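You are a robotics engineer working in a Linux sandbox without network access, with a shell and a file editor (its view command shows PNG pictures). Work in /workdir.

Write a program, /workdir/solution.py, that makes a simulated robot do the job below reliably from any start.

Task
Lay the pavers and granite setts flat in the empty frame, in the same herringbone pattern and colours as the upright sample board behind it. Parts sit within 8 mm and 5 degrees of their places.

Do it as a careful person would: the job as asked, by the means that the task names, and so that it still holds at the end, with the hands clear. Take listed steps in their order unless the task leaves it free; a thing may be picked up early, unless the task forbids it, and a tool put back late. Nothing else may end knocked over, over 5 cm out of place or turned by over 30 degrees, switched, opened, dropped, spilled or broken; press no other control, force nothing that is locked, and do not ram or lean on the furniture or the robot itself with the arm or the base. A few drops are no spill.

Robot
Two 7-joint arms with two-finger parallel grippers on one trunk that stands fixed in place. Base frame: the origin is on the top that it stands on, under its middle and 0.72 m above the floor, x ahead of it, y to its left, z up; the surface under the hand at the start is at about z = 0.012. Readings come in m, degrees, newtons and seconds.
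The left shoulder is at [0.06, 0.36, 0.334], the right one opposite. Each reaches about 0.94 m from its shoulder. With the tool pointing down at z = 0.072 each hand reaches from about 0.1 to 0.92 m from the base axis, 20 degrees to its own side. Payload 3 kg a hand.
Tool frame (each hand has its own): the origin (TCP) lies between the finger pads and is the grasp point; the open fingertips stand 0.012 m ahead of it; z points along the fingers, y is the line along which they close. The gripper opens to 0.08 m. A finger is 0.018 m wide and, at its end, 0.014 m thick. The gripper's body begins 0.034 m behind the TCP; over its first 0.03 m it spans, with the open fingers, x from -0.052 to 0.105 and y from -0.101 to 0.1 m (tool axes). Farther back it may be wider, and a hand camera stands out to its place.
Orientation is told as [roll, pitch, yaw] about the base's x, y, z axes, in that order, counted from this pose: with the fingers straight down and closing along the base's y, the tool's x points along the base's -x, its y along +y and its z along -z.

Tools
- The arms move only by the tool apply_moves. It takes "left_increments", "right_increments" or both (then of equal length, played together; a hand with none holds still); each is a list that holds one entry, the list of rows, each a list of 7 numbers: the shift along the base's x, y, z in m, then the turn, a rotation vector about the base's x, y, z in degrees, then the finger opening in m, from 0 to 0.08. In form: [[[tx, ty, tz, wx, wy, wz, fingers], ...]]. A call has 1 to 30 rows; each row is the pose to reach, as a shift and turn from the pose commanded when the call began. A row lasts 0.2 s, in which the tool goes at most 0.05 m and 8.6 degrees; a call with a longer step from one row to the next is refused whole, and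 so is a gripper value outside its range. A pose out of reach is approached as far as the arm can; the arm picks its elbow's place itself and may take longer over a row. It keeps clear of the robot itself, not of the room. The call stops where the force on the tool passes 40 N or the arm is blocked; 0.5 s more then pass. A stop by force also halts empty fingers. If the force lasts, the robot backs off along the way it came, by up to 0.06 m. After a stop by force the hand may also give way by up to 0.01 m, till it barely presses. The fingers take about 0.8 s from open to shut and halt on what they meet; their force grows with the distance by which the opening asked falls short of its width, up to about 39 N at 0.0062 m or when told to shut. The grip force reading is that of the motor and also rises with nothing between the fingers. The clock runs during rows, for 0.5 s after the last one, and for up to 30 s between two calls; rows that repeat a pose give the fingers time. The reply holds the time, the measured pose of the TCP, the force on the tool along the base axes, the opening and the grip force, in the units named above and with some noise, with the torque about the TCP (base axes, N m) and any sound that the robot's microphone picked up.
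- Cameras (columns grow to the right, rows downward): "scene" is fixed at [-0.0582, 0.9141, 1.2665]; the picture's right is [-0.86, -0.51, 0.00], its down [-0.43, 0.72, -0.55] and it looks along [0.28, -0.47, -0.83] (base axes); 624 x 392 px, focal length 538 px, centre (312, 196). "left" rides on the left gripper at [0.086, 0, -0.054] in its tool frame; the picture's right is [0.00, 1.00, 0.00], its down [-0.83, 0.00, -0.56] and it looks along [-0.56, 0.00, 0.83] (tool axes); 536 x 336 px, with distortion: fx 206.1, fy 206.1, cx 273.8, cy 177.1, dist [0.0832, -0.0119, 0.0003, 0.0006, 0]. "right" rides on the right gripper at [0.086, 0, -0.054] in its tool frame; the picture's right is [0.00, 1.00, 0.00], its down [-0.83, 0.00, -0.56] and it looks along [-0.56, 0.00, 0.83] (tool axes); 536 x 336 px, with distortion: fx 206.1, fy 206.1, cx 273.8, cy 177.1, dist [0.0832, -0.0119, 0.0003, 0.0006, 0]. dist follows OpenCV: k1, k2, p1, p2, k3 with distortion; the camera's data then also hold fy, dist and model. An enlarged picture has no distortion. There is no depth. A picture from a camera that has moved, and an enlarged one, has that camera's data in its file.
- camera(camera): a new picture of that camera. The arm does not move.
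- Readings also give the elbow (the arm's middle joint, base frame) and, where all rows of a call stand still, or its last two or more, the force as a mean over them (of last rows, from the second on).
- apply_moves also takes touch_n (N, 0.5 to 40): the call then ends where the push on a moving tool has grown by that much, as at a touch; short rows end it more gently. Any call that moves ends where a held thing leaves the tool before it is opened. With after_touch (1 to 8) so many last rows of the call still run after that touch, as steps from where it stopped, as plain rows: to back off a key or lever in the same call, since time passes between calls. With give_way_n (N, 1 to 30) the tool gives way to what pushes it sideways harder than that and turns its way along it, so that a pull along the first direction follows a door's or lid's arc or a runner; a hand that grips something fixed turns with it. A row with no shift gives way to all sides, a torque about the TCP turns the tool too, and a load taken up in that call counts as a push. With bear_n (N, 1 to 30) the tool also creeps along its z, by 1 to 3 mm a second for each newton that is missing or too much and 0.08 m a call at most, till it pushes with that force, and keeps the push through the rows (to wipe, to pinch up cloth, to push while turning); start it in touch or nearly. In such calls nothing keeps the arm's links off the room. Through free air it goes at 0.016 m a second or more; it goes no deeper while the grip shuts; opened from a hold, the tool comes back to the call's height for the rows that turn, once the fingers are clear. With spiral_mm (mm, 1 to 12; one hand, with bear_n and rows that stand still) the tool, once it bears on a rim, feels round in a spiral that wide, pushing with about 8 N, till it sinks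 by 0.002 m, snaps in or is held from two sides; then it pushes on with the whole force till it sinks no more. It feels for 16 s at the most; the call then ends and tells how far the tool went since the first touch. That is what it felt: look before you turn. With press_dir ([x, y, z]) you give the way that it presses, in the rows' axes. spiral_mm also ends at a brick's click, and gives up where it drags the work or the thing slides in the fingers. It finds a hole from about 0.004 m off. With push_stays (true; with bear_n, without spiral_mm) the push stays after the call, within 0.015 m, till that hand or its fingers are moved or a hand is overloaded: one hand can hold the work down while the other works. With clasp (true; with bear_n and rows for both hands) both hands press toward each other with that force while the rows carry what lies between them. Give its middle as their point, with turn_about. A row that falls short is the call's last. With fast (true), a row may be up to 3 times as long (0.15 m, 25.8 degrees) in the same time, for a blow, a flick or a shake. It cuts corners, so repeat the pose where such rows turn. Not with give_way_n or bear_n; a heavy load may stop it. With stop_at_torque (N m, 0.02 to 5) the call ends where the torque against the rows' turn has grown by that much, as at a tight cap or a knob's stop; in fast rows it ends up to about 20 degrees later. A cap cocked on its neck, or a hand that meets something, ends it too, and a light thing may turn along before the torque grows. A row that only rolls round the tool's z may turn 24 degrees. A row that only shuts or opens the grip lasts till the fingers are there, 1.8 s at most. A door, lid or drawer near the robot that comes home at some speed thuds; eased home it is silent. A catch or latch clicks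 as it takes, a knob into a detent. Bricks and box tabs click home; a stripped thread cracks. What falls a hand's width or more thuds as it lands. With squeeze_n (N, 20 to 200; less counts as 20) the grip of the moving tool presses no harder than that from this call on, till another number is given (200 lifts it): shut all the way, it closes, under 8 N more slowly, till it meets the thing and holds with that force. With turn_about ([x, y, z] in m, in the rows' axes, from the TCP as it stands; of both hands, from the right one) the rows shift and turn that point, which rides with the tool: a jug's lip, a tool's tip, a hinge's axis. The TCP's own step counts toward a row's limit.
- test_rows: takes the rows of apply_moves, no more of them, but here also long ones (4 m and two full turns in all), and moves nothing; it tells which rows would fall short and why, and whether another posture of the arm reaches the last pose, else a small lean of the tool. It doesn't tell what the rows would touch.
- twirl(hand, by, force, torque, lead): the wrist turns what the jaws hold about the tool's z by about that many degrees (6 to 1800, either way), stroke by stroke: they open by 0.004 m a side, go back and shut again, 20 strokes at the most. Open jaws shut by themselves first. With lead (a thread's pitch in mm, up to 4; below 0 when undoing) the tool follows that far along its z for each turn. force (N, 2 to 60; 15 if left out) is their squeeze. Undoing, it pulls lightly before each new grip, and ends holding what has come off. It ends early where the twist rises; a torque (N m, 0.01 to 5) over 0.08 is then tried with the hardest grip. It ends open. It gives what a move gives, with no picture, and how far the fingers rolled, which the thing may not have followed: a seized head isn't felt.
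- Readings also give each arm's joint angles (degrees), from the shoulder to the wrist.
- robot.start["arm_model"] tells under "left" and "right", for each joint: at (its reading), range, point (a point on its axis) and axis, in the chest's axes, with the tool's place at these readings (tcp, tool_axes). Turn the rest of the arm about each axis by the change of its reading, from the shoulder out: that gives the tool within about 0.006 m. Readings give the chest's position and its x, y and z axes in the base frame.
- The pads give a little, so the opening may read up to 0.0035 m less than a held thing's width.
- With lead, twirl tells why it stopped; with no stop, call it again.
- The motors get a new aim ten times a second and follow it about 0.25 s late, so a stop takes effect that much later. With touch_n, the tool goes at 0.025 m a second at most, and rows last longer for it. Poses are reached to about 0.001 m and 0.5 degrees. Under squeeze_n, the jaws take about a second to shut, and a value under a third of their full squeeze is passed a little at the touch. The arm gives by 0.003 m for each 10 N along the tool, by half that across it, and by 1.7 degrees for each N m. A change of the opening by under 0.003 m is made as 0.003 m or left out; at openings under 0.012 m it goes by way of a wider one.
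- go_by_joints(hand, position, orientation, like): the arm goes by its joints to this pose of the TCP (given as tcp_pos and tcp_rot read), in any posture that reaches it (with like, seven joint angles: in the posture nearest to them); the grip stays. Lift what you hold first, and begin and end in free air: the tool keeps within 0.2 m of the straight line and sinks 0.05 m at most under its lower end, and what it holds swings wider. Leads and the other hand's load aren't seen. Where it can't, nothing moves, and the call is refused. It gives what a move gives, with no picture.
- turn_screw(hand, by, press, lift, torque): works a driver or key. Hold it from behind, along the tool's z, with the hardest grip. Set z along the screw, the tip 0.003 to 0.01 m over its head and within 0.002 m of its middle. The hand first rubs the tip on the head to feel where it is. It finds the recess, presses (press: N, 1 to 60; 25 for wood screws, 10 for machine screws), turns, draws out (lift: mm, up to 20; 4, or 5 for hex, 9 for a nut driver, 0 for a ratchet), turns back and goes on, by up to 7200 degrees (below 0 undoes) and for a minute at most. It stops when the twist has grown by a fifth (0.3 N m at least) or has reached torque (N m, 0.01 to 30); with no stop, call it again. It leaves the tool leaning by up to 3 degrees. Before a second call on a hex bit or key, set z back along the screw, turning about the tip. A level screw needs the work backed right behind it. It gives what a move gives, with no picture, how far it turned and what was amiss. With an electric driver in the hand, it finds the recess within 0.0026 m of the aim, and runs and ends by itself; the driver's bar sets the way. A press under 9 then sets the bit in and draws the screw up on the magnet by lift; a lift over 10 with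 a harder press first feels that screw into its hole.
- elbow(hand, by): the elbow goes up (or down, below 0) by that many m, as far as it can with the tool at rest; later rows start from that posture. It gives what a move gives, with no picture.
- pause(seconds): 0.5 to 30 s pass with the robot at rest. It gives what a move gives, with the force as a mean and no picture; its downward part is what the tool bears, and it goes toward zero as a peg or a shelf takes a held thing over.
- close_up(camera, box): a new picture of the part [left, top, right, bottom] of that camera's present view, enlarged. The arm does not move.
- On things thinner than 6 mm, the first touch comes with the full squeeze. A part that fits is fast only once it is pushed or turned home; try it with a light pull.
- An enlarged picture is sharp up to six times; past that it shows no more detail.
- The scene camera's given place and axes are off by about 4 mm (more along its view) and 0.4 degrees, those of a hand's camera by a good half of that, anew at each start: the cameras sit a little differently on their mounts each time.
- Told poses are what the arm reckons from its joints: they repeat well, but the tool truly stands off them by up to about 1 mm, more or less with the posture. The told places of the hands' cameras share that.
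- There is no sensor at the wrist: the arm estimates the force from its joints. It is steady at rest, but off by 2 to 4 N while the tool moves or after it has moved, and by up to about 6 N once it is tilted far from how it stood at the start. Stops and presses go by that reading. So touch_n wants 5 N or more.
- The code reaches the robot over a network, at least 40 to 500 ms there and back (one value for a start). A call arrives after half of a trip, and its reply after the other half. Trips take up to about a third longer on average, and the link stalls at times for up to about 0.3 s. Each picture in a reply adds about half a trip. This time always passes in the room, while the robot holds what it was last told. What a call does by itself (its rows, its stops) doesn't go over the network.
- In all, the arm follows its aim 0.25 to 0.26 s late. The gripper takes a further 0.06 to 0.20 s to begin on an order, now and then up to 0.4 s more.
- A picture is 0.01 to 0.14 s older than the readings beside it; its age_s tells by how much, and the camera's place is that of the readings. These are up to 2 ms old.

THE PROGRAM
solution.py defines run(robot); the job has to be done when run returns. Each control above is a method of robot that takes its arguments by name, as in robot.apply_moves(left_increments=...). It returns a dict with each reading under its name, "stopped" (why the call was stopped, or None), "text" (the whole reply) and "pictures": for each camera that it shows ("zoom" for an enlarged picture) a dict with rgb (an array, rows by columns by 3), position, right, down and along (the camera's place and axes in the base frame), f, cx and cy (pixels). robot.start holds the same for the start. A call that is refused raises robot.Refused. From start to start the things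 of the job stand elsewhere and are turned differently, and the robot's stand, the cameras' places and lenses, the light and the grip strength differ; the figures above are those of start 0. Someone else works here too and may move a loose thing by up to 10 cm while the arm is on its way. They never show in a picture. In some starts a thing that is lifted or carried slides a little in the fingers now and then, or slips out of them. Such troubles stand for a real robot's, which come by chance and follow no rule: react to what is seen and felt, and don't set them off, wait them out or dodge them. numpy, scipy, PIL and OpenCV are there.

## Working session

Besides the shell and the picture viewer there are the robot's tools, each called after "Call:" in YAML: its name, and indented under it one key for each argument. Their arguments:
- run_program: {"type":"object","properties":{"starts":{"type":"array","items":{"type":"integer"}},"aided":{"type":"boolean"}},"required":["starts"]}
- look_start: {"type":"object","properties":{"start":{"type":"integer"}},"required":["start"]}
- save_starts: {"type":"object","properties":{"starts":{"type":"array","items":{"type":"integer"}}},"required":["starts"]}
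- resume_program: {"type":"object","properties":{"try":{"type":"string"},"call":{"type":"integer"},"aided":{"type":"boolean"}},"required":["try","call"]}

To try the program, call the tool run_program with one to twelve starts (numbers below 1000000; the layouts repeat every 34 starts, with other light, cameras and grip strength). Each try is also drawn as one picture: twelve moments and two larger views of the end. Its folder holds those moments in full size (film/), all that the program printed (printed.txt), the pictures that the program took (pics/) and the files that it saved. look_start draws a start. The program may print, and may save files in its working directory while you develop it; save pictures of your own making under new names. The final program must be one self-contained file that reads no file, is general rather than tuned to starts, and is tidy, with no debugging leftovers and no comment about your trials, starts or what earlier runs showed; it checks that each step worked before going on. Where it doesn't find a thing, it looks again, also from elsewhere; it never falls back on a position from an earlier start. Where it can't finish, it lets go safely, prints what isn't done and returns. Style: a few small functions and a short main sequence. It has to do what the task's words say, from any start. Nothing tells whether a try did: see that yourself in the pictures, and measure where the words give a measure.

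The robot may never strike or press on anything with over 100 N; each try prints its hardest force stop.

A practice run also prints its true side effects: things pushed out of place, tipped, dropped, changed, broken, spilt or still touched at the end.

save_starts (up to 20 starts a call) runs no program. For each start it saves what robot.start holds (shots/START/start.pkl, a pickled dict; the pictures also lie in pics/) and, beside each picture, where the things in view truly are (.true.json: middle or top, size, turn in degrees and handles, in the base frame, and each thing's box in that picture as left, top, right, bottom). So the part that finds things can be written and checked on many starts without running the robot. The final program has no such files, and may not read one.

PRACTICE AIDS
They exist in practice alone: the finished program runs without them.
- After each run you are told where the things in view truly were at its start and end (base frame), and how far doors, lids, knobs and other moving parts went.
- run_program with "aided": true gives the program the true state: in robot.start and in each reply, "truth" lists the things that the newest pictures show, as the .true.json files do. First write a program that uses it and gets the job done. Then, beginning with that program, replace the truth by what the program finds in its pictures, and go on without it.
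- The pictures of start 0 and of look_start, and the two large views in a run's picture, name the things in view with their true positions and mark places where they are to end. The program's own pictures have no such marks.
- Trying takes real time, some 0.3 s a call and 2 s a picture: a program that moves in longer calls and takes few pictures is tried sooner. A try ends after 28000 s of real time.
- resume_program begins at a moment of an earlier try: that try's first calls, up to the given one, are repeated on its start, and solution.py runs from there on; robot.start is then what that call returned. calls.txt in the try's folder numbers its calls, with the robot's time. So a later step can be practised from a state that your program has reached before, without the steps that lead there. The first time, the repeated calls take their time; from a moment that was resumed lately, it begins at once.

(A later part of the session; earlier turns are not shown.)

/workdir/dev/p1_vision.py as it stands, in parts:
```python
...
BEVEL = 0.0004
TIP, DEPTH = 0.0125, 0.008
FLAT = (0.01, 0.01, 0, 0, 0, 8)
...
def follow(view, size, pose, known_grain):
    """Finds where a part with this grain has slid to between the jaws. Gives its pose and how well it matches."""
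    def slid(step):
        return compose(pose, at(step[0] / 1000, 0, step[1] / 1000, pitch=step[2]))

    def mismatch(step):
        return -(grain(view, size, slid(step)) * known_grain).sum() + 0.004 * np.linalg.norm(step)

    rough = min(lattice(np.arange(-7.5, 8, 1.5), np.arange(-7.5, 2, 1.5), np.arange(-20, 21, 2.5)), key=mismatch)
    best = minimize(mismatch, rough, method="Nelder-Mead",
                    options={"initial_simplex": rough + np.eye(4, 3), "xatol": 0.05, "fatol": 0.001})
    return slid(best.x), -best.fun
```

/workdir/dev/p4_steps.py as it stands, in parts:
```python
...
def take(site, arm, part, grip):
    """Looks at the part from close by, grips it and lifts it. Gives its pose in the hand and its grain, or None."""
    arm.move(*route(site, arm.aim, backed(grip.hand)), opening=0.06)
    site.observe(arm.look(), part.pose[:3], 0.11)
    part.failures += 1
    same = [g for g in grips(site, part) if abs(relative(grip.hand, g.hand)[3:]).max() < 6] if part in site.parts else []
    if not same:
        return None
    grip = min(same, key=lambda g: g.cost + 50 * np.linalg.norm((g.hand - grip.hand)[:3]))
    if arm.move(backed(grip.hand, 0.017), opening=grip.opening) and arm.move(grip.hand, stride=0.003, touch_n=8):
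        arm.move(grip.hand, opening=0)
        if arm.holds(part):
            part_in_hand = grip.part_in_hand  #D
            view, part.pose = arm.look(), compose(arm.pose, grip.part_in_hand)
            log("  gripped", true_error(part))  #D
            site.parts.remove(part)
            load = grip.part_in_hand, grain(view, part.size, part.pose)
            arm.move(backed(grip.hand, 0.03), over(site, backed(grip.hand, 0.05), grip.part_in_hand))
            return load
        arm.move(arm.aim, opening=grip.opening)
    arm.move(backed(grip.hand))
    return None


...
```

```bash
cd /workdir; for s in 3 5 7 9 11 12; do echo == $s; grep -E "held|SLIP|lost|NO CH|CRASH|stopped" runs/010_start$s/log.txt | sed 's/stopped in row/STOP/; s/the commanded pose.*//' | cut -c1-190 | head -40; done
```

```text
== 3
  left to [0.2099 -0.0915 0.0945 0 0 -28.45] 0 err [-0.0873 0.3343 0.2 -0.1 0 0.1499] w 0.0157 [-0.8, -0.4, 0.7] STOP 3 (left hand): the held thing left the tool; 
SLIPPED [0.2098 -0.0912 0.0947 -0.1 0 -28.3]
SLIPTRUTH [('granite sett', [0.21, -0.086, 0.015], -101.0, 0)]
  held 0.64 [0.1259 0 -0.2145 0 -0.2813 0] TRUE [ 0.3  0.1 -1.   0.4] t0
  held 0.58 [0.3585 -0 0.2792 0 0.125 0] TRUE [-0.7  0.1 -0.   0. ] t0
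  right to [0.4767 0.1543 0.0945 0 0 -0.0509] 0 err [-2.293 -168.4 0.3 -0.5 0.1 0.2509] w 0.0057 [0.1, -0.9, -2.4] STOP 7 (right hand): the held thing left the tool; 
SLIPPED [0.4744 -0.0141 0.0948 -0.5 0.1 0.2]
SLIPTRUTH [('beige paver', [0.473, -0.083, 0.027], 4.0, 0)]
  held 0.73 [-0.1946 -0 -3.5 0 0.6447 0] TRUE [-1.3  0.6  0.3  0.3] t1
  right to [0.4764 0.1483 0.085 -0 -0.6447 -0.0272] 0 err [0.2053 -0.1419 0.4996 0.2 0.1447 0.3272] w 0.023 [2.0, -0.1, 0.3] STOP 3 (right hand): the held thing left the tool; 
SLIPPED [0.4766 0.1482 0.0855 0.2 -0.5 0.3]
SLIPTRUTH [('beige paver', [0.457, 0.139, 0.027], 15.0, 0)]
  held 0.61 [0.3115 0 -0.1552 -0 0.0745 0] TRUE [-1.1  0.8  0.6 -0. ] t0
  right to [0.4763 0.1543 0.0557 0 -0.0745 -0.0194] 0 err [0.5343 -4.749 21.35 -0.2 -0.0255 0.0194] w 0.0497 [0.4, 1.9, -3.2] STOP 6 (right hand): the force on the tool changed by as much as
  held 0.59 [0.2578 -0 -0.2036 -0 0.0318 0] TRUE [-0.5 -0.3  0.5 -0. ] t0
  right to [0.4765 0.1543 0.0557 0 -0.0318 -0.0308] 0 err [-0.3565 -4.539 21.1 -0 -0.1682 0.0308] w 0.0497 [-0.6, 0.0, -2.8] STOP 5 (right hand): the force on the tool changed by as much as 
  held 0.6 [-0.0973 0 -0.2238 0 0.1867 0] TRUE [-1.3  0.   0.4  0. ] t0
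  right to [0.4764 0.1543 0.0557 -0 -0.1867 -0.0474] 0 err [0.1347 -5.024 20.88 0 -0.0133 0.0474] w 0.0497 [0.0, 0.3, -2.8] STOP 6 (right hand): the force on the tool changed by as much as w
CRASH Traceback (most recent call last):
== 5
  held 0.86 [-0.0366 -0 -0.3049 -0 0.0761 -0] 
  held 0.72 [-0.0128 -0 0.1708 0 -0.0479 0] TRUE [ 0.7 -0.1  0.1  0.2] t0
  held 0.71 [-0.1173 0 -0.0396 -0 0.1661 0] TRUE [ 0.  -0.  -0.4  0.1] t0
  left to [0.5035 0.0523 0.0945 0 0 0.2135] 0 err [-44.93 -29.99 0 0 -0.2 -15.71] w 0.0 [1.0, -2.9, 1.8] STOP 15 (left hand): the held thing left the tool; 
SLIPPED [0.4586 0.0223 0.0945 0 -0.2 -15.5]
SLIPTRUTH [('granite sett', [0.454, 0.002, 0.027], -24.0, 0)]
  held 0.77 [-0.1479 -0 -0.1086 -0 -0.1032 0] TRUE [ 0.2 -0.9 -0.4  0.4] t0
  held 0.87 [0.0499 0 -0.14 0 -0.0769 -0] TRUE [-1.  -0.3 -0.1  0. ] t0
  held 0.61 [0.5854 -0 -0.2605 0 0.0588 0] TRUE [ 0.8 -0.6 -0.2  0.1] t0
  held 0.74 [-0.3599 0 -0.1987 -0 -0.1293 -0] TRUE [-0.8 -0.  -0.   0.3] t0
  held 0.57 [-1.011 0 -0.0234 0 0.0308 0] TRUE [-0.8 -0.1 -0.1  0.2] t0
  held 0.71 [0.0445 -0 -0.0402 -0 0.0094 0] TRUE [ 1.4 -0.3  0.3  0.1] t0
  held 0.7 [0.3524 0 0.2508 -0 0.1889 -0] TRUE [ 0.6 -0.7 -0.   0. ] t0
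  left to [0.4382 -0.051 0.0945 0 0 0.2258] 0 err [-46.64 388.5 -0.5 0.2 -0.2 22.67] w 0.0 [1.0, -0.1, 0.7] STOP 5 (left hand): the held thing left the tool; 
SLIPPED [0.3916 0.3375 0.094 0.2 -0.2 22.9]
SLIPTRUTH [('beige paver', [0.384, 0.397, 0.015], 34.0, 0)]
  held 0.68 [0.6224 -0 0.555 0 0.2754 -0] TRUE [-0.5  0.4  0.9 -0.2] t0
  held 0.71 [-0.0084 0 0.0541 0 0.0328 0] TRUE [ 0.1  0.  -0.3  0. ] t0
  right to [0.2676 0.1345 0.0945 0 0 13.69] 0 err [-0.2662 0.027 -0.1 -0.1 -0.1 -0.0855] w 0.0302 [0.3, -0.9, -1.3] STOP 3 (right hand): the held thing left the tool; 
SLIPPED [0.2673 0.1345 0.0944 -0.1 -0.1 13.6]
SLIPTRUTH [('granite sett', [0.26, 0.142, 0.015], 90.0, 0)]
  held 0.85 [0.0178 -0 -0.263 0 -0.0414 0] TRUE [ 1.1 -0.3 -0.6 -0.1] t0
  right to [0.4518 -0.1534 0.0945 0 0 -0.0168] 0 err [-142.4 349.8 -0.6 0.3 0 107.3] w 0.0 [-1.0, -0.6, -0.6] STOP 5 (right hand): the held thing left the tool; 
SLIPPED [0.3094 0.1964 0.0939 0.3 0 107.3]
SLIPTRUTH [('granite sett', [0.275, 0.202, 0.015], 66.0, 0)]
  held 0.78 [0.0162 0 -0.1155 0 0.4197 -0] TRUE [-0.1 -0.8 -0.3 -0.8] t0
  right to [0.4008 -0.1287 0.0945 0 0 90.19] 0 err [-0.2283 0.2865 -0.5 -0.1 0.3 -0.0941] w 0.0274 [0.3, -1.2, -1.8] STOP 16 (right hand): the held thing left the tool; 
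SLIPPED [0.4006 -0.1284 0.094 -0.1 0.3 90.1]
SLIPTRUTH [('red paver', [0.383, -0.129, 0.027], 95.0, 0)]
  held 0.6 [0.2952 0 0.0454 0 0.2302 0] TRUE [-0.5  0.7 -0.5 -0. ] t0
  right to [0.4003 -0.141 0.0559 -0 -0.2302 90.14] 0 err [-7.724 -6.562 20.59 -0.1 0.1302 -0.1392] w 0.0497 [0.1, 0.3, -2.4] STOP 4 (right hand): the force on the tool changed by as much as 
  held 0.59 [0.5599 0 -0.0485 0 -0.3072 0] TRUE [-0.1  0.5 -0.6  0. ] t0
  right to [0.4005 -0.1409 0.0556 -0 0.3072 90.13] 0 err [-8.473 -7.655 21.08 -0.1 -0.4072 -0.1278] w 0.0497 [-1.0, -0.5, -5.3] STOP 4 (right hand): the force on the tool passed its limit at
  held 0.61 [0.4176 0 -0.2136 -0 -0.0426 -0] TRUE [-0.5  0.7 -0.3  0. ] t0
  right to [0.4003 -0.1408 0.0557 0 0.0426 90.13] 0 err [-7.644 -6.449 20.88 0 0.0574 -0.0306] w 0.0497 [0.2, 1.6, -3.3] STOP 5 (right hand): the force on the tool changed by as much as was 
CRASH Traceback (most recent call last):
== 7
  held 0.74 [-0.1772 -0 -0.0194 -0 -0.0795 -0] TRUE [-0.5 -0.1 -0.3 -0.1] t0
  held 0.59 [0.043 -0 -4.655 0 -0.208 0] TRUE [ 0.3 -0.6 -0.4 -0. ] t0
  right to [0.5471 -0.2155 0.0945 0 0 0.5988] 0 err [-0.306 -0.3848 -0.1 0 -0.1 -0.0988] w 0.0086 [-1.2, -0.5, 0.8] STOP 3 (right hand): the held thing left the tool; 
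SLIPPED [0.5468 -0.2159 0.0944 0 -0.1 0.5]
SLIPTRUTH [('beige paver', [0.548, -0.212, 0.015], 5.0, 0)]
  held 0.79 [-0.112 0 0.4567 0 0.1551 -0] TRUE [-0.3  0.8  0.5  0. ] t0
  held 0.74 [-0.517 -0 -0.4924 0 -0.244 0] TRUE [ 0.6  0.5  0.1 -0.2] t0
  held 0.61 [0.003 0 0.1633 0 -0.2511 -0] TRUE [-0.  -0.3 -0.3 -0.1] t0
  held 0.78 [-0.0975 0 -0.4191 0 0.0972 -0] TRUE [ 0.1 -0.1 -0.4 -0.1] t0
  held 0.56 [-0.1843 -0 -3.144 -0 0.3803 -0] TRUE [-0.4 -0.2  0.7 -0.2] t0
  held 0.64 [0.2737 0 0.1668 -0 0.2169 0] TRUE [ 0.4  0.   0.5 -0.2] t0
  held 0.65 [-0.0794 -0 -4.556 0 0.0612 -0] TRUE [-0.  -0.1 -0.5 -0.3] t1
  held 0.66 [0.1941 0 -0.5284 0 -0.6303 -0] TRUE [ 0.1  0.3  0.2 -0.1] t0
  held 0.65 [0.1452 0 -0.4058 0 -0.3904 0] TRUE [-0.4 -0.  -0.5 -0.1] t0
  left to [0.3297 0.4282 0.0945 0 0 -91.4] 0 err [0.0977 0.2577 0.5 0 -0.1 0.0002] w 0.0331 [-0.8, -2.0, -2.8] STOP 3 (left hand): the held thing left the tool; 
SLIPPED [0.3298 0.4285 0.095 0 -0.1 -91.4]
SLIPTRUTH [('beige paver', [0.33, 0.43, 0.015], -92.0, 0)]
  held 0.52 [-0.1444 -0 -0.0255 0 0.0291 -0] TRUE [-0.  -0.5 -0.2 -0.3] t0
  held 0.68 [-0.5377 -0 -0.2454 -0 -0.0378 0] TRUE [-0.1  0.3 -1.  -0.1] t0
  held 0.65 [0.0363 -0 -0.1761 -0 0.1881 0] 
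  held 0.53 [0.101 0 -0.1539 -0 -0.1131 0] TRUE [ 0.4 -0.7 -0.4 -0.1] t0
  held 0.61 [0.3747 0 -0.0917 -0 -0.2532 -0] TRUE [ 0.4  1.   1.1 -0.3] t0
  held 0.66 [0.0239 -0 -0.0261 -0 0.1589 -0] TRUE [-0.4 -0.4  0.3 -0.3] t0
== 9
  held 0.8 [0.2168 0 0.5865 0 0.1948 0] 
  left to [0.5047 0.2067 0.0469 -0 -0.1948 0.4747] 0 err [0.164 0.3261 11.69 -0.2 -0.0052 0.0253] w 0.0496 [-0.6, 0.1, -0.6] STOP 11 (left hand): the force on the tool changed by as much as 
  held 0.85 [0.233 -0 0.3592 0 -0.0231 0] 
  held 0.8 [0.5491 0 0.0815 -0 0.3758 0] TRUE [0.7 0.4 0.2 0.1] t0
  held 0.81 [0.3057 0 -4.618 0 0.786 -0] TRUE [-0.8  0.7  0.5  0.5] t1
  held 0.9 [0.0221 -0 0.3145 -0 0.0258 -0] TRUE [-1.5  0.3  0.1 -0.2] t0
  held 0.79 [-0.6706 -0 0.0155 0 -0.2724 0] TRUE [ 1.   2.  -0.4  0.7] t0
  held 0.77 [-0.015 -0 -0.084 -0 0.0465 0] TRUE [-0.3 -0.6 -0.5 -0.7] t0
  held 0.85 [0.2431 0 0.4181 0 -0.0349 -0] TRUE [-0.6 -0.4 -0.1 -0.1] t0
  held 0.76 [0.4837 -0 0.2852 0 0.0545 0] TRUE [ 0.3  0.7  0.2 -0.4] t0
  held 0.72 [-0.5561 0 -0.1185 0 0.0267 -0] TRUE [-2.1  0.5 -0.4  0.1] t0
  held 0.82 [0.2771 -0 0.0405 -0 0.1308 -0] TRUE [0.9 0.6 0.5 0.6] t0
  held 0.76 [0.1859 -0 -0.0168 -0 0.1931 0] TRUE [-0.7 -0.1 -0.6 -0.4] t0
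NO CHOICE [('beige', array([  0.6007,  -0.1885,   0.015 ,   0.    ,   0.    , -18.4219])), ('grey', array([ 0.2551,  0.1686,  0.015 ,  0.    ,  0.    , -6.02  ])), ('grey', array([ 0.2571,  
NO CHOICE [('beige', array([  0.6008,  -0.1892,   0.015 ,   0.    ,   0.    , -18.3658])), ('grey', array([ 0.2574,  0.1689,  0.015 ,  0.    ,  0.    , -4.6034])), ('grey', array([ 0.2607,  
== 11
  held 0.85 [0.189 0 0.2899 0 0.1072 -0] 
  right to [0.5961 -0.2829 0.0345 0 0 12.48] 0.060000000000000005 err [-0.1006 -0.1456 7.7 0.1 0 0.2245] w 0.06 [0.0, -0.4, 0.3] STOP 5 (right hand): the force on the tool changed by as much
  held 0.81 [-0.1379 -0 0.0532 0 0.0586 -0] TRUE [ 0.1  0.1 -0.3 -0.3] t0
  held 0.89 [-0.0406 -0 -0.0243 -0 0.0922 0] TRUE [ 0.3 -0.2  0.1  0.1] t0
  held 0.91 [-0.3261 0 -0.2243 0 0.0561 0] TRUE [ 0.7 -0.5 -0.4  0.1] t0
  held 0.62 [-0.7887 -0 -0.2425 -0 -0.204 -0] TRUE [ 0.8  0.4 -0.2 -0. ] t0
  held 0.8 [0.2044 -0 0.0824 0 -0.0601 0] TRUE [-0.   0.2  0.1 -0. ] t0
  held 0.7 [-0.4935 -0 -0.3442 0 -0.0035 -0] TRUE [0.6 0.2 0.1 0.2] t0
  held 0.83 [0.1607 0 -0.3293 -0 0.0122 -0] TRUE [ 0.5 -0.   0.1 -0. ] t0
  held 0.87 [0.0628 0 0.1222 0 0.0599 0] TRUE [ 0.8 -0.1  0.3  0. ] t0
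  held 0.75 [0.3995 -0 0.4539 -0 0.0959 -0] TRUE [0.6 0.  0.2 0.9] t0
  lost beige [0.5961 -0.2829 0.015 0 0 12.48] 0.00,0.67
  held 0.72 [0.6424 0 0.3061 -0 0.1083 0] TRUE [-0.2 -0.   0.5 -0.2] t0
NO CHOICE [('red', array([  0.4113,  -0.4146,   0.015 ,   0.    ,   0.    , -24.1237])), ('red', array([ 0.348 , -0.1915,  0.015 ,  0.    ,  0.    , -0.3733])), ('grey', array([  0.2662,  -0
  held 0.85 [-0.0885 0 -0.069 0 0.0458 0] TRUE [-0.   0.1  0.  -0.1] t0
  held 0.9 [-0.1802 0 -0.0125 0 -0.1538 0] TRUE [-0.3 -0.6 -0.3  1.1] t0
  held 0.85 [-0.4917 0 0.3684 0 0.0225 0] TRUE [-0.7  0.2  0.4  1.1] t0
  held 0.81 [0.0433 -0 -0.0431 -0 0.0421 0] TRUE [ 0.1 -0.2  0.1 -0.3] t0
  held 0.77 [-0.7459 0 -0.1567 0 -0.2344 0] TRUE [ 0.2 -0.5 -1.5  0.2] t0
  held 0.84 [0.1494 0 0.3663 0 0.0015 -0] TRUE [ 0.6 -0.3  0.1  0.9] t0
== 12
  held 0.72 [0.3529 0 0.2764 0 0.1285 -0] TRUE [-0.8  0.2 -0.1  0.4] t0
  right to [0.4258 0.2049 0.0945 0 0 0.0101] 0 err [26.72 -330.9 -0.3 -0.5 0 4.19] w 0.0159 [0.5, -1.6, -1.3] STOP 11 (right hand): the held thing left the tool; 
SLIPPED [0.4525 -0.126 0.0942 -0.5 0 4.2]
SLIPTRUTH [('beige paver', [0.466, -0.184, 0.032], 3.0, 22)]
  held 0.74 [-0.8206 0 -0.2682 -0 4.19 -0] TRUE [-0.1  0.2 -1.1  0. ] t5
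  held 0.74 [0.2241 -0 0.2256 0 0.4375 -0] TRUE [ 0.6  0.3 -0.4  0.1] t1
  held 0.6 [0.427 0 -1.248 0 -0.4033 -0] TRUE [ 1.4  0.5 -1.1  0.7] t0
  left to [0.5022 0.0254 0.0945 0 0 -89.94] 0 err [-28.23 158.1 0.6 0.2 0.3 20.04] w 0.0028 [0.9, 0.0, 1.6] STOP 14 (left hand): the held thing left the tool; 
SLIPPED [0.474 0.1835 0.0951 0.2 0.3 -69.9]
SLIPTRUTH [('red paver', [0.473, 0.26, 0.039], -87.0, 33)]
  lost grey [0.4999 0.205 0.027 0 0 -0.0108] 0.70,0.58
  held 0.75 [1.015 0 0.7583 -0 -0.2205 0] TRUE [0.1 0.6 0.1 0. ] t0
  right to [0.5021 0.2049 0.0557 0 0.2205 0.03] 0 err [5.593 5.789 20.45 -0.2 -0.1205 -0.03] w 0.0495 [1.9, -0.6, -0.5] STOP 5 (right hand): the force on the tool changed by as much as was a
  held 0.76 [0.5845 -0 0.6124 0 -0.3471 0] TRUE [-0.4 -0.3  0.6  0. ] t0
  right to [0.5023 0.2049 0.0559 -0 0.3471 0.0192] 0 err [5.093 5.003 20.41 -0.2 -0.0471 -0.2192] w 0.0495 [1.2, -0.1, 0.3] STOP 5 (right hand): the force on the tool changed by as much as w
  held 0.77 [0.8235 0 0.4578 -0 -0.2731 0] TRUE [-1.   0.4 -0.3 -0.2] t0
  right to [0.5021 0.2049 0.0555 0 0.2731 0.0236] 0 err [4.705 4.598 20.65 -0.1 -0.0731 0.0764] w 0.0495 [1.2, 0.6, -0.4] STOP 5 (right hand): the force on the tool changed by as much as was
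CRASH Traceback (most recent call last):
```

```bash
cd /workdir && sed -i 's/TIP, DEPTH = 0.0125, 0.008/TIP, DEPTH = 0.0125, 0.017/; s/np.arange(-7.5, 2, 1.5), np.arange(-20, 21, 2.5)/np.arange(-15, 2, 1.5), np.arange(-20, 21, 2.5)/' dev/p1_vision.py && sed -i 's/backed(grip.hand, 0.017)/backed(grip.hand, DEPTH + 0.009)/' dev/p4_steps.py && python3 dev/build.py
```

```text
754 lines
```

Call:
run_program:
  starts: [3,5,7,12]
  aided: true

```text
start 3: the program ran to its end; ended at 629 s after 348 calls; force stops 0; side effects: wj grey is still touched; picture: runs/011_start3/film.png
truly, at the start (base frame, m): granite sett middle [0.236, 0.082, 0.015], turned -78.0 degrees; beige paver middle [0.562, -0.423, 0.015], turned 12.0 degrees; beige paver middle [0.541, -0.195, 0.015], turned 1.0 degrees; granite sett middle [0.254, 0.01, 0.015], turned -93.0 degrees; red paver middle [0.412, 0.402, 0.015], turned -8.0 degrees; red paver middle [0.572, 0.507, 0.015], turned 29.0 degrees; red paver middle [0.359, 0.3, 0.015], turned 9.0 degrees; red paver middle [0.377, -0.232, 0.015], turned 7.0 degrees; granite sett middle [0.23, 0.166, 0.015], turned -117.0 degrees; beige paver middle [0.404, 0.53, 0.015], turned 6.0 degrees; beige paver middle [0.634, 0.324, 0.015], turned -36.0 degrees; beige paver middle [0.561, -0.305, 0.015], turned -19.0 degrees; granite sett middle [0.21, -0.092, 0.015], turned -118.0 degrees; granite sett middle [0.232, 0.316, 0.015], turned 163.0 degrees; red paver middle [0.349, -0.395, 0.015], turned 6.0 degrees; red paver middle [0.364, -0.309, 0.015], turned 7.0 degrees
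truly, at the end (base frame, m): granite sett middle [0.502, 0.103, 0.027], turned -180.0 degrees; beige paver middle [0.426, 0.206, 0.027], turned 0.0 degrees; beige paver middle [0.426, -0.001, 0.027], turned 0.0 degrees; granite sett middle [0.349, 0.103, 0.027], turned -90.0 degrees; red paver middle [0.451, 0.077, 0.027], turned -90.0 degrees; red paver middle [0.504, 0.026, 0.027], turned 90.0 degrees; red paver middle [0.359, 0.3, 0.015], turned 9.0 degrees; red paver middle [0.4, 0.13, 0.027], turned 90.0 degrees; beige paver middle [0.375, 0.053, 0.027], turned 0.0 degrees; beige paver middle [0.477, -0.051, 0.027], turned 0.0 degrees; beige paver middle [0.476, 0.156, 0.027], turned 0.0 degrees; granite sett middle [0.503, 0.207, 0.027], turned -90.0 degrees; granite sett middle [0.449, -0.108, 0.057], turned 0.0 degrees; red paver middle [0.349, -0.395, 0.015], turned 6.0 degrees; red paver middle [0.348, 0.18, 0.027], turned 89.0 degrees; granite sett middle [0.26, -0.185, 0.015], turned 22.0 degrees

start 5: the program ran to its end; ended at 506 s after 263 calls; force stops 0; side effects: none; picture: runs/011_start5/film.png
truly, at the start (base frame, m): granite sett middle [0.271, 0.037, 0.015], turned -60.0 degrees; beige paver middle [0.56, -0.48, 0.015], turned -22.0 degrees; beige paver middle [0.584, -0.271, 0.015], turned 17.0 degrees; granite sett middle [0.242, -0.045, 0.015], turned -114.0 degrees; red paver middle [0.376, 0.355, 0.015], turned 9.0 degrees; red paver middle [0.596, 0.427, 0.015], turned -100.0 degrees; red paver middle [0.345, 0.257, 0.015], turned -10.0 degrees; red paver middle [0.384, -0.27, 0.015], turned -4.0 degrees; granite sett middle [0.267, 0.135, 0.015], turned 104.0 degrees; beige paver middle [0.324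, 0.469, 0.015], turned 31.0 degrees; beige paver middle [0.558, 0.257, 0.015], turned 26.0 degrees; beige paver middle [0.6, -0.358, 0.015], turned -9.0 degrees; granite sett middle [0.249, -0.122, 0.015], turned -91.0 degrees; granite sett middle [0.148, 0.196, 0.015], turned 107.0 degrees; red paver middle [0.328, -0.451, 0.015], turned -27.0 degrees; red paver middle [0.359, -0.355, 0.015], turned -7.0 degrees
truly, at the end (base frame, m): granite sett middle [0.271, 0.037, 0.015], turned -60.0 degrees; beige paver middle [0.425, 0.156, 0.027], turned 0.0 degrees; beige paver middle [0.476, 0.104, 0.027], turned 0.0 degrees; granite sett middle [0.242, -0.045, 0.015], turned -114.0 degrees; red paver middle [0.45, 0.026, 0.027], turned -90.0 degrees; red paver middle [0.504, -0.026, 0.027], turned -90.0 degrees; red paver middle [0.345, 0.257, 0.015], turned -10.0 degrees; red paver middle [0.349, 0.13, 0.027], turned 90.0 degrees; granite sett middle [0.267, 0.135, 0.015], turned 104.0 degrees; beige paver middle [0.425, -0.051, 0.027], turned 0.0 degrees; beige paver middle [0.558, 0.257, 0.015], turned 26.0 degrees; beige paver middle [0.373, 0.0, 0.027], turned 2.0 degrees; granite sett middle [0.349, 0.053, 0.027], turned 1.0 degrees; granite sett middle [0.503, 0.053, 0.027], turned -1.0 degrees; red paver middle [0.4, 0.078, 0.027], turned 90.0 degrees; red paver middle [0.359, -0.355, 0.015], turned -7.0 degrees
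left: 6

start 7: the program ran to its end; ended at 674 s after 397 calls; force stops 0; side effects: none; picture: runs/011_start7/film.png
truly, at the start (base frame, m): granite sett middle [0.245, 0.084, 0.015], turned -102.0 degrees; beige paver middle [0.596, -0.4, 0.015], turned -1.0 degrees; beige paver middle [0.547, -0.216, 0.015], turned 1.0 degrees; granite sett middle [0.243, 0.009, 0.015], turned -78.0 degrees; red paver middle [0.448, 0.398, 0.015], turned 2.0 degrees; red paver middle [0.611, 0.51, 0.015], turned 35.0 degrees; red paver middle [0.378, 0.308, 0.015], turned 1.0 degrees; red paver middle [0.424, -0.222, 0.015], turned -12.0 degrees; granite sett middle [0.168, 0.073, 0.015], turned -88.0 degrees; beige paver middle [0.33, 0.428, 0.015], turned -91.0 degrees; beige paver middle [0.599, 0.337, 0.015], turned -27.0 degrees; beige paver middle [0.571, -0.322, 0.015], turned 1.0 degrees; granite sett middle [0.226, -0.068, 0.015], turned -91.0 degrees; granite sett middle [0.191, 0.17, 0.015], turned -111.0 degrees; red paver middle [0.347, -0.423, 0.015], turned 24.0 degrees; red paver middle [0.401, -0.318, 0.015], turned -17.0 degrees
truly, at the end (base frame, m): granite sett middle [0.451, -0.102, 0.027], turned -179.0 degrees; beige paver middle [0.477, -0.052, 0.027], turned 0.0 degrees; beige paver middle [0.477, 0.153, 0.027], turned 0.0 degrees; granite sett middle [0.347, -0.103, 0.027], turned -87.0 degrees; red paver middle [0.451, 0.076, 0.027], turned -89.0 degrees; red paver middle [0.503, 0.025, 0.027], turned 90.0 degrees; red paver middle [0.347, -0.027, 0.027], turned -89.0 degrees; red paver middle [0.349, 0.18, 0.027], turned 90.0 degrees; granite sett middle [0.349, 0.104, 0.027], turned -90.0 degrees; beige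 paver middle [0.372, 0.052, 0.027], turned 0.0 degrees; beige paver middle [0.426, 0.206, 0.027], turned 0.0 degrees; beige paver middle [0.425, 0.0, 0.027], turned -1.0 degrees; granite sett middle [0.504, 0.205, 0.027], turned 0.0 degrees; granite sett middle [0.504, -0.105, 0.027], turned -89.0 degrees; red paver middle [0.4, 0.128, 0.027], turned 90.0 degrees; red paver middle [0.4, -0.079, 0.027], turned -89.0 degrees
left: 0

start 12: the program ran to its end; ended at 529 s after 341 calls; force stops 0; side effects: none; picture: runs/011_start12/film.png
truly, at the start (base frame, m): granite sett middle [0.21, 0.097, 0.015], turned -84.0 degrees; beige paver middle [0.563, -0.4, 0.015], turned 7.0 degrees; beige paver middle [0.569, -0.19, 0.015], turned 7.0 degrees; granite sett middle [0.215, 0.009, 0.015], turned -112.0 degrees; red paver middle [0.5, 0.407, 0.015], turned 10.0 degrees; red paver middle [0.643, 0.502, 0.015], turned -29.0 degrees; red paver middle [0.37, 0.283, 0.015], turned 14.0 degrees; red paver middle [0.38, -0.199, 0.015], turned -7.0 degrees; granite sett middle [0.222, 0.178, 0.015], turned -94.0 degrees; beige paver middle [0.291, 0.417, 0.015], turned 23.0 degrees; beige paver middle [0.589, 0.308, 0.015], turned -12.0 degrees; beige paver middle [0.545, -0.324, 0.015], turned 1.0 degrees; granite sett middle [0.232, -0.076, 0.015], turned -105.0 degrees; granite sett middle [0.231, 0.278, 0.015], turned -87.0 degrees; red paver middle [0.423, -0.389, 0.015], turned 10.0 degrees; red paver middle [0.403, -0.301, 0.015], turned -4.0 degrees
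truly, at the end (base frame, m): granite sett middle [0.504, 0.205, 0.027], turned -180.0 degrees; beige paver middle [0.426, 0.204, 0.027], turned 0.0 degrees; beige paver middle [0.375, 0.049, 0.027], turned 0.0 degrees; granite sett middle [0.503, -0.106, 0.027], turned -180.0 degrees; red paver middle [0.451, 0.076, 0.027], turned -90.0 degrees; red paver middle [0.503, 0.026, 0.027], turned -90.0 degrees; red paver middle [0.37, 0.283, 0.015], turned 14.0 degrees; red paver middle [0.347, 0.179, 0.027], turned -91.0 degrees; granite sett middle [0.349, 0.101, 0.027], turned 180.0 degrees; beige paver middle [0.473, -0.053, 0.027], turned 1.0 degrees; beige paver middle [0.426, -0.001, 0.027], turned 0.0 degrees; beige paver middle [0.477, 0.153, 0.027], turned 0.0 degrees; granite sett middle [0.502, 0.102, 0.027], turned 0.0 degrees; granite sett middle [0.231, 0.278, 0.015], turned -87.0 degrees; red paver middle [0.401, 0.128, 0.027], turned 90.0 degrees; red paver middle [0.403, -0.301, 0.015], turned -4.0 degrees
left: 4
```

```bash
cd /workdir && for s in 3 5 7 12; do echo == $s; grep -E "held|SLIPT|lost|NO CH|CRASH|stopped|PUT" runs/011_start$s/log.txt | sed 's/stopped in row/STOP/; s/the commanded pose.*//; s/err \[.*\] w/w/; s/TRUE.*//' | cut -c1-150 | head -50; done
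```

```text
== 3
  held 0.77 [0.0957 -0 0.5631 -0 0.1668 0] 
  left to [0.5031 0.207 0.0399 0 -0.1668 0.0408] 0 w 0.0497 [-1.1, 0.0, -0.8] STOP 11 (left hand): the force on the tool changed by as much as was ask
  held 0.77 [0.2633 -0 0.3586 0 -0.0115 0] 
PUT grey [0.4522 0.5426 0 0 0 0.0346] left 16
  held 0.57 [0.0519 0 0.0108 0 -0.0246 -0] 
PUT beige [-0.2511 0.0169 -0 0 0 0.296] left 15
  held 0.53 [-0.6015 0 -0.6765 0 -0.0478 -0] 
PUT beige [-1.796 -2.116 -0 0 0 -0.3735] left 14
  lost grey [0.2297 0.1666 0.015 0 0 -27.28] 0.14,0.00
  lost grey [0.2593 -0.1855 0.015 0 0 21.27] 1.00,0.58
  held 0.61 [0.2494 -0 0.5025 -0 -0.2744 0] 
PUT grey [-4.609 0.9574 0 0 0 0.2304] left 13
  held 0.64 [-0.1546 0 -0.2325 0 -0.0483 0] 
PUT red [-1.498 0.0208 0 0 0 0.2825] left 12
  held 0.64 [0.0324 0 0.0219 -0 -0.0009 0] 
PUT red [-2.543 1.707 0 0 0 1.665] left 11
  held 0.46 [0.0766 -0 -0.0538 -0 0.074 -0] 
PUT red [0.1285 0.9838 0 0 0 -0.4336] left 10
  held 0.41 [-0.0575 -0 -0.2345 0 -0.2308 0] 
PUT red [-0.7222 1.63 0 0 0 -0.8759] left 9
  held 0.86 [0.1257 0 0.0145 0 0.1578 -0] 
PUT grey [-0.5157 -0.2423 0 0 0 -0.3037] left 8
  held 0.43 [-0.4483 -0 -11.32 -0 -0.1454 0] 
PUT beige [-0.0325 1.125 0 0 0 0.0804] left 7
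  held 0.8 [0.3049 0 -0.0806 -0 -0.3446 -0] 
PUT beige [0.0667 0.1204 0 0 0 -0.1862] left 6
  left to [0.6236 0.3321 0.0855 0 0 -35.76] 0 w 0.0332 [-0.1, 1.9, 1.7] STOP 3 (left hand): the held thing left the tool; 
SLIPTRUTH [('beige paver', [0.632, 0.326, 0.015], -33.0, 0)]
PUT beige [155.2 376.7 -12 0 0 -33.09] left 6
  held 0.62 [0.3087 0 -0.0952 0 0.759 0] 
PUT beige [-0.1403 0.7798 0 0 0 -0.2312] left 5
  held 0.53 [0.0635 -0 0.0205 -0 -0.1716 0] 
PUT grey [2.108 -0.1859 0 0 0 0.2305] left 4
  held 0.55 [-0.5941 0 -0.2562 0 0.303 0] 
  right to [0.4519 -0.1036 0.0558 -0 -0.303 0.0079] 0 w 0.0497 [-0.2, 0.7, -3.5] STOP 5 (right hand): the force on the tool changed by as much as was 
  held 0.54 [-0.6151 -0 0.3334 -0 -0.327 0] 
  right to [0.452 -0.1036 0.0557 0 0.327 0.0079] 0 w 0.0497 [-0.9, 1.8, -2.1] STOP 5 (right hand): the force on the tool changed by as much as was ask
  held 0.51 [-0.9631 0 0.1825 0 -0.8017 -0] 
  right to [0.4524 -0.1036 0.0558 -0 0.8017 0.0079] 0 w 0.0497 [0.5, -0.1, -0.9] STOP 5 (right hand): the force on the tool changed by as much as was 
CRASH Traceback (most recent call last):
== 5
  held 0.77 [0.3724 0 0.0168 0 -0.1097 0] 
PUT grey [-0.0479 -1.244 0 0 0 -0.2591] left 16
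  held 0.57 [0.213 0 -6.815 0 0.1475 -0] 
PUT beige [-1.133 -0.1406 -0 0 0 0.3011] left 15
  held 0.69 [-0.4453 -0 -3.663 0 0.2868 0] 
PUT beige [-1.848 -2.945 0 0 0 -0.9599] left 14
  held 0.69 [0.0497 -0 -0.0263 0 0.0913 0] 
PUT grey [-1.009 -0.348 0 0 0 -2.007] left 13
  held 0.83 [-0.3407 -0 0.148 -0 0.0266 -0] 
PUT red [-1.307 0.5375 0 0 0 -0.6885] left 12
  held 0.58 [-0.3214 -0 -0.1584 -0 -0.2908 -0] 
PUT red [-0.519 -2.198 0 0 0 0.3374] left 11
  held 0.63 [0.1214 0 0.3841 -0 0.0583 -0] 
PUT red [-0.3115 -1.014 0 0 0 -0.2021] left 10
  held 0.55 [0.4735 0 0.123 -0 0.1157 0] 
PUT red [0.4273 -0.442 -0 0 0 -0.6297] left 9
  held 0.6 [0.4303 0 0.1957 0 0.367 0] 
PUT grey [0.3624 -0.0986 -0 0 0 0.923] left 8
  held 0.69 [-0.0057 0 -0.3432 0 -0.0187 0] 
PUT beige [-1.255 -0.6421 0 0 0 1.452] left 7
  held 0.67 [-0.3106 -0 -0.0902 0 0.0252 -0] 
PUT beige [-0.2148 -1.122 0 0 0 -0.2113] left 6
NO CHOICE [('red', array([ 0.3595, -0.3545,  0.015 ,  0.    ,  0.    , -7.174 ])), ('grey', array([  0.2427,  -0.0453,   0.015 ,   0.    ,   0.    , -
NO CHOICE [('red', array([ 0.3587, -0.3549,  0.015 ,  0.    ,  0.    , -7.2315])), ('grey', array([  0.2421,  -0.0458,   0.015 ,   0.    ,   0.    , -
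== 7
  held 0.46 [0.0545 -0 -0.2568 0 0.6086 -0] 
PUT grey [0.7712 -0.652 -0 0 0 -0.0972] left 16
  held 0.61 [0.0008 0 -0.2506 -0 0.3356 0] 
PUT beige [0.1947 -0.408 0 0 0 -0.1733] left 15
  held 0.75 [-0.5002 -0 -4.557 0 0.0625 -0] 
PUT beige [-0.5845 -0.4537 0 0 0 -0.3254] left 14
  held 0.82 [0.0029 -0 0.1209 0 0.0937 -0] 
PUT grey [1.142 -0.8198 0 0 0 -0.8685] left 13
  held 0.71 [0.1898 -0 0.0817 -0 0.0726 0] 
PUT red [-1.628 -0.1745 -0 0 0 -0.0363] left 12
  held 0.36 [0.0751 0 -0.0668 0 -0.3592 0] 
PUT red [-1.11 -1.149 0 0 0 1.554] left 11
  held 0.58 [0.0956 -0 0.0367 -0 0.066 -0] 
PUT red [-0.9383 1.141 0 0 0 -1.058] left 10
  held 0.57 [0.6822 0 -0.0319 0 -0.0561 -0] 
PUT red [12.83 85.84 -12 0 0 -23.81] left 9
  lost grey [0.1904 0.1702 0.015 0 0 -21.35] 0.05,0.00
  held 0.64 [-0.1368 0 -0.1286 0 0.0406 -0] 
PUT grey [0.0357 1.241 -0 0 0 0.4524] left 8
  held 0.44 [0.2003 -0 -0.5182 0 -0.1353 0] 
PUT beige [-1.924 0.2951 0 0 0 -0.3587] left 7
  held 0.77 [0.1219 0 -0.3035 -0 -0.4634 0] 
PUT beige [-0.7807 0.5955 0 0 0 -0.4131] left 6
  held 0.75 [-0.4272 -0 -0.2674 -0 -0.3107 0] 
PUT beige [-1.327 -0.8307 0 0 0 -1.472] left 5
  held 0.59 [0.0456 0 0.0176 0 0.1206 -0] 
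PUT grey [1.098 -0.5643 -0 0 0 0.6267] left 4
  held 0.53 [-0.2032 -0 -0.0201 -0 0.165 -0] 
PUT grey [-0.0216 1.222 -0 0 0 0.4304] left 3
  right to [0.4003 -0.3171 0.0855 0 0 -16.98] 0 w 0.0173 [0.1, -0.9, 0.5] STOP 3 (right hand): the held thing left the tool; 
SLIPTRUTH [('red paver', [0.398, -0.322, 0.015], -25.0, 0)]
PUT red [-244.5 0.705 -12 0 0 65.13] left 3
  held 0.7 [-0.1043 -0 0.3078 0 -0.1177 0] 
PUT red [0.604 -0.8796 0 0 0 -0.0238] left 2
  left to [0.3789 0.3071 0.0855 0 0 0.1894] 0 w 0.0377 [1.3, -1.2, -2.6] STOP 3 (left hand): the held thing left the tool; 
SLIPTRUTH [('red paver', [0.377, 0.295, 0.017], -11.0, 3)]
PUT red [-320.9 27.68 -10 0 0 78.2] left 2
  held 0.35 [0.0094 -0 -0.0057 -0 -0.0375 -0] 
PUT red [-2.705 -2.597 -0 0 0 0.8899] left 1
  held 0.47 [1.75 0 -0.0815 0 6.243 -0] 
PUT grey [-2.113 0.2079 0 0 0 2.523] left 0
== 12
  held 0.68 [0.1983 -0 -4.461 -0 0.4959 -0] 
PUT grey [0.09 -0.2202 0 0 0 0.3834] left 16
  held 0.64 [0.0488 -0 0.1572 0 -0.0602 0] 
PUT beige [-0.2156 -1.588 0 0 0 0.4518] left 15
  held 0.7 [-0.2955 0 -0.2012 -0 0.0857 0] 
PUT beige [-1.664 0.9066 0 0 0 0.499] left 14
  held 0.51 [-0.2441 -0 -0.6758 -0 -0.0352 -0] 
PUT grey [-0.9053 -0.1045 0 0 0 1.395] left 13
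  held 0.51 [0.9171 0 -7.636 0 0.3565 -0] 
PUT red [-1.626 -1.369 0 0 0 0.506] left 12
  held 0.42 [0.4152 -0 0.2006 0 0.1852 -0] 
PUT red [-0.9795 -1.009 0 0 0 0.5451] left 11
  held 0.53 [-0.0401 0 0.0263 -0 -0.1886 0] 
PUT red [0.1071 -0.2988 0 0 0 -0.0376] left 10
  held 0.55 [0.3568 -0 0.851 0 0.338 0] 
PUT red [0.5407 -1.846 0 0 0 -1.202] left 9
  held 0.5 [0.2802 0 0.548 0 0.1616 0] 
PUT grey [-0.4544 -0.8769 0 0 0 0.2515] left 8
  right to [0.569 -0.1905 0.0855 0 0 8.053] 0 w 0.0398 [-0.2, 0.0, -1.9] STOP 3 (right hand): the held thing left the tool; 
SLIPTRUTH [('beige paver', [0.57, -0.198, 0.015], 6.0, 0)]
PUT beige [195.2 -249.4 -12 0 0 5.95] left 8
  held 0.82 [0.0154 0 0.0479 0 -0.0642 -0] 
PUT beige [-0.397 -1.268 -0 0 0 -0.0161] left 7
  held 0.6 [-1.028 0 -3.199 -0 4.517 -0] 
PUT beige [0.1196 -0.8065 0 0 0 -0.0633] left 6
  held 0.54 [-0.3439 -0 -0.0158 0 0.1975 -0] 
PUT beige [1.346 -1.56 0 0 0 1.081] left 5
  held 0.65 [0.108 0 0.3926 -0 -0.0622 0] 
PUT grey [2.014 1.25 0 0 0 1.806] left 4
  held 0.82 [-0.0116 0 0.0735 -0 -0.1466 0] 
PUT grey [0.0611 -0.3451 0 0 0 -0.8019] left 4
NO CHOICE [('red', array([ 0.402 , -0.3006,  0.015 ,  0.    ,  0.    , -3.2117])), ('red', array([ 0.3687,  0.2821,  0.015 ,  0.    ,  0.    , 13.862 
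NO CHOICE [('red', array([ 0.403 , -0.3025,  0.015 ,  0.    ,  0.    , -4.1189])), ('red', array([ 0.3681,  0.2831,  0.015 ,  0.    ,  0.    , 13.7558
```

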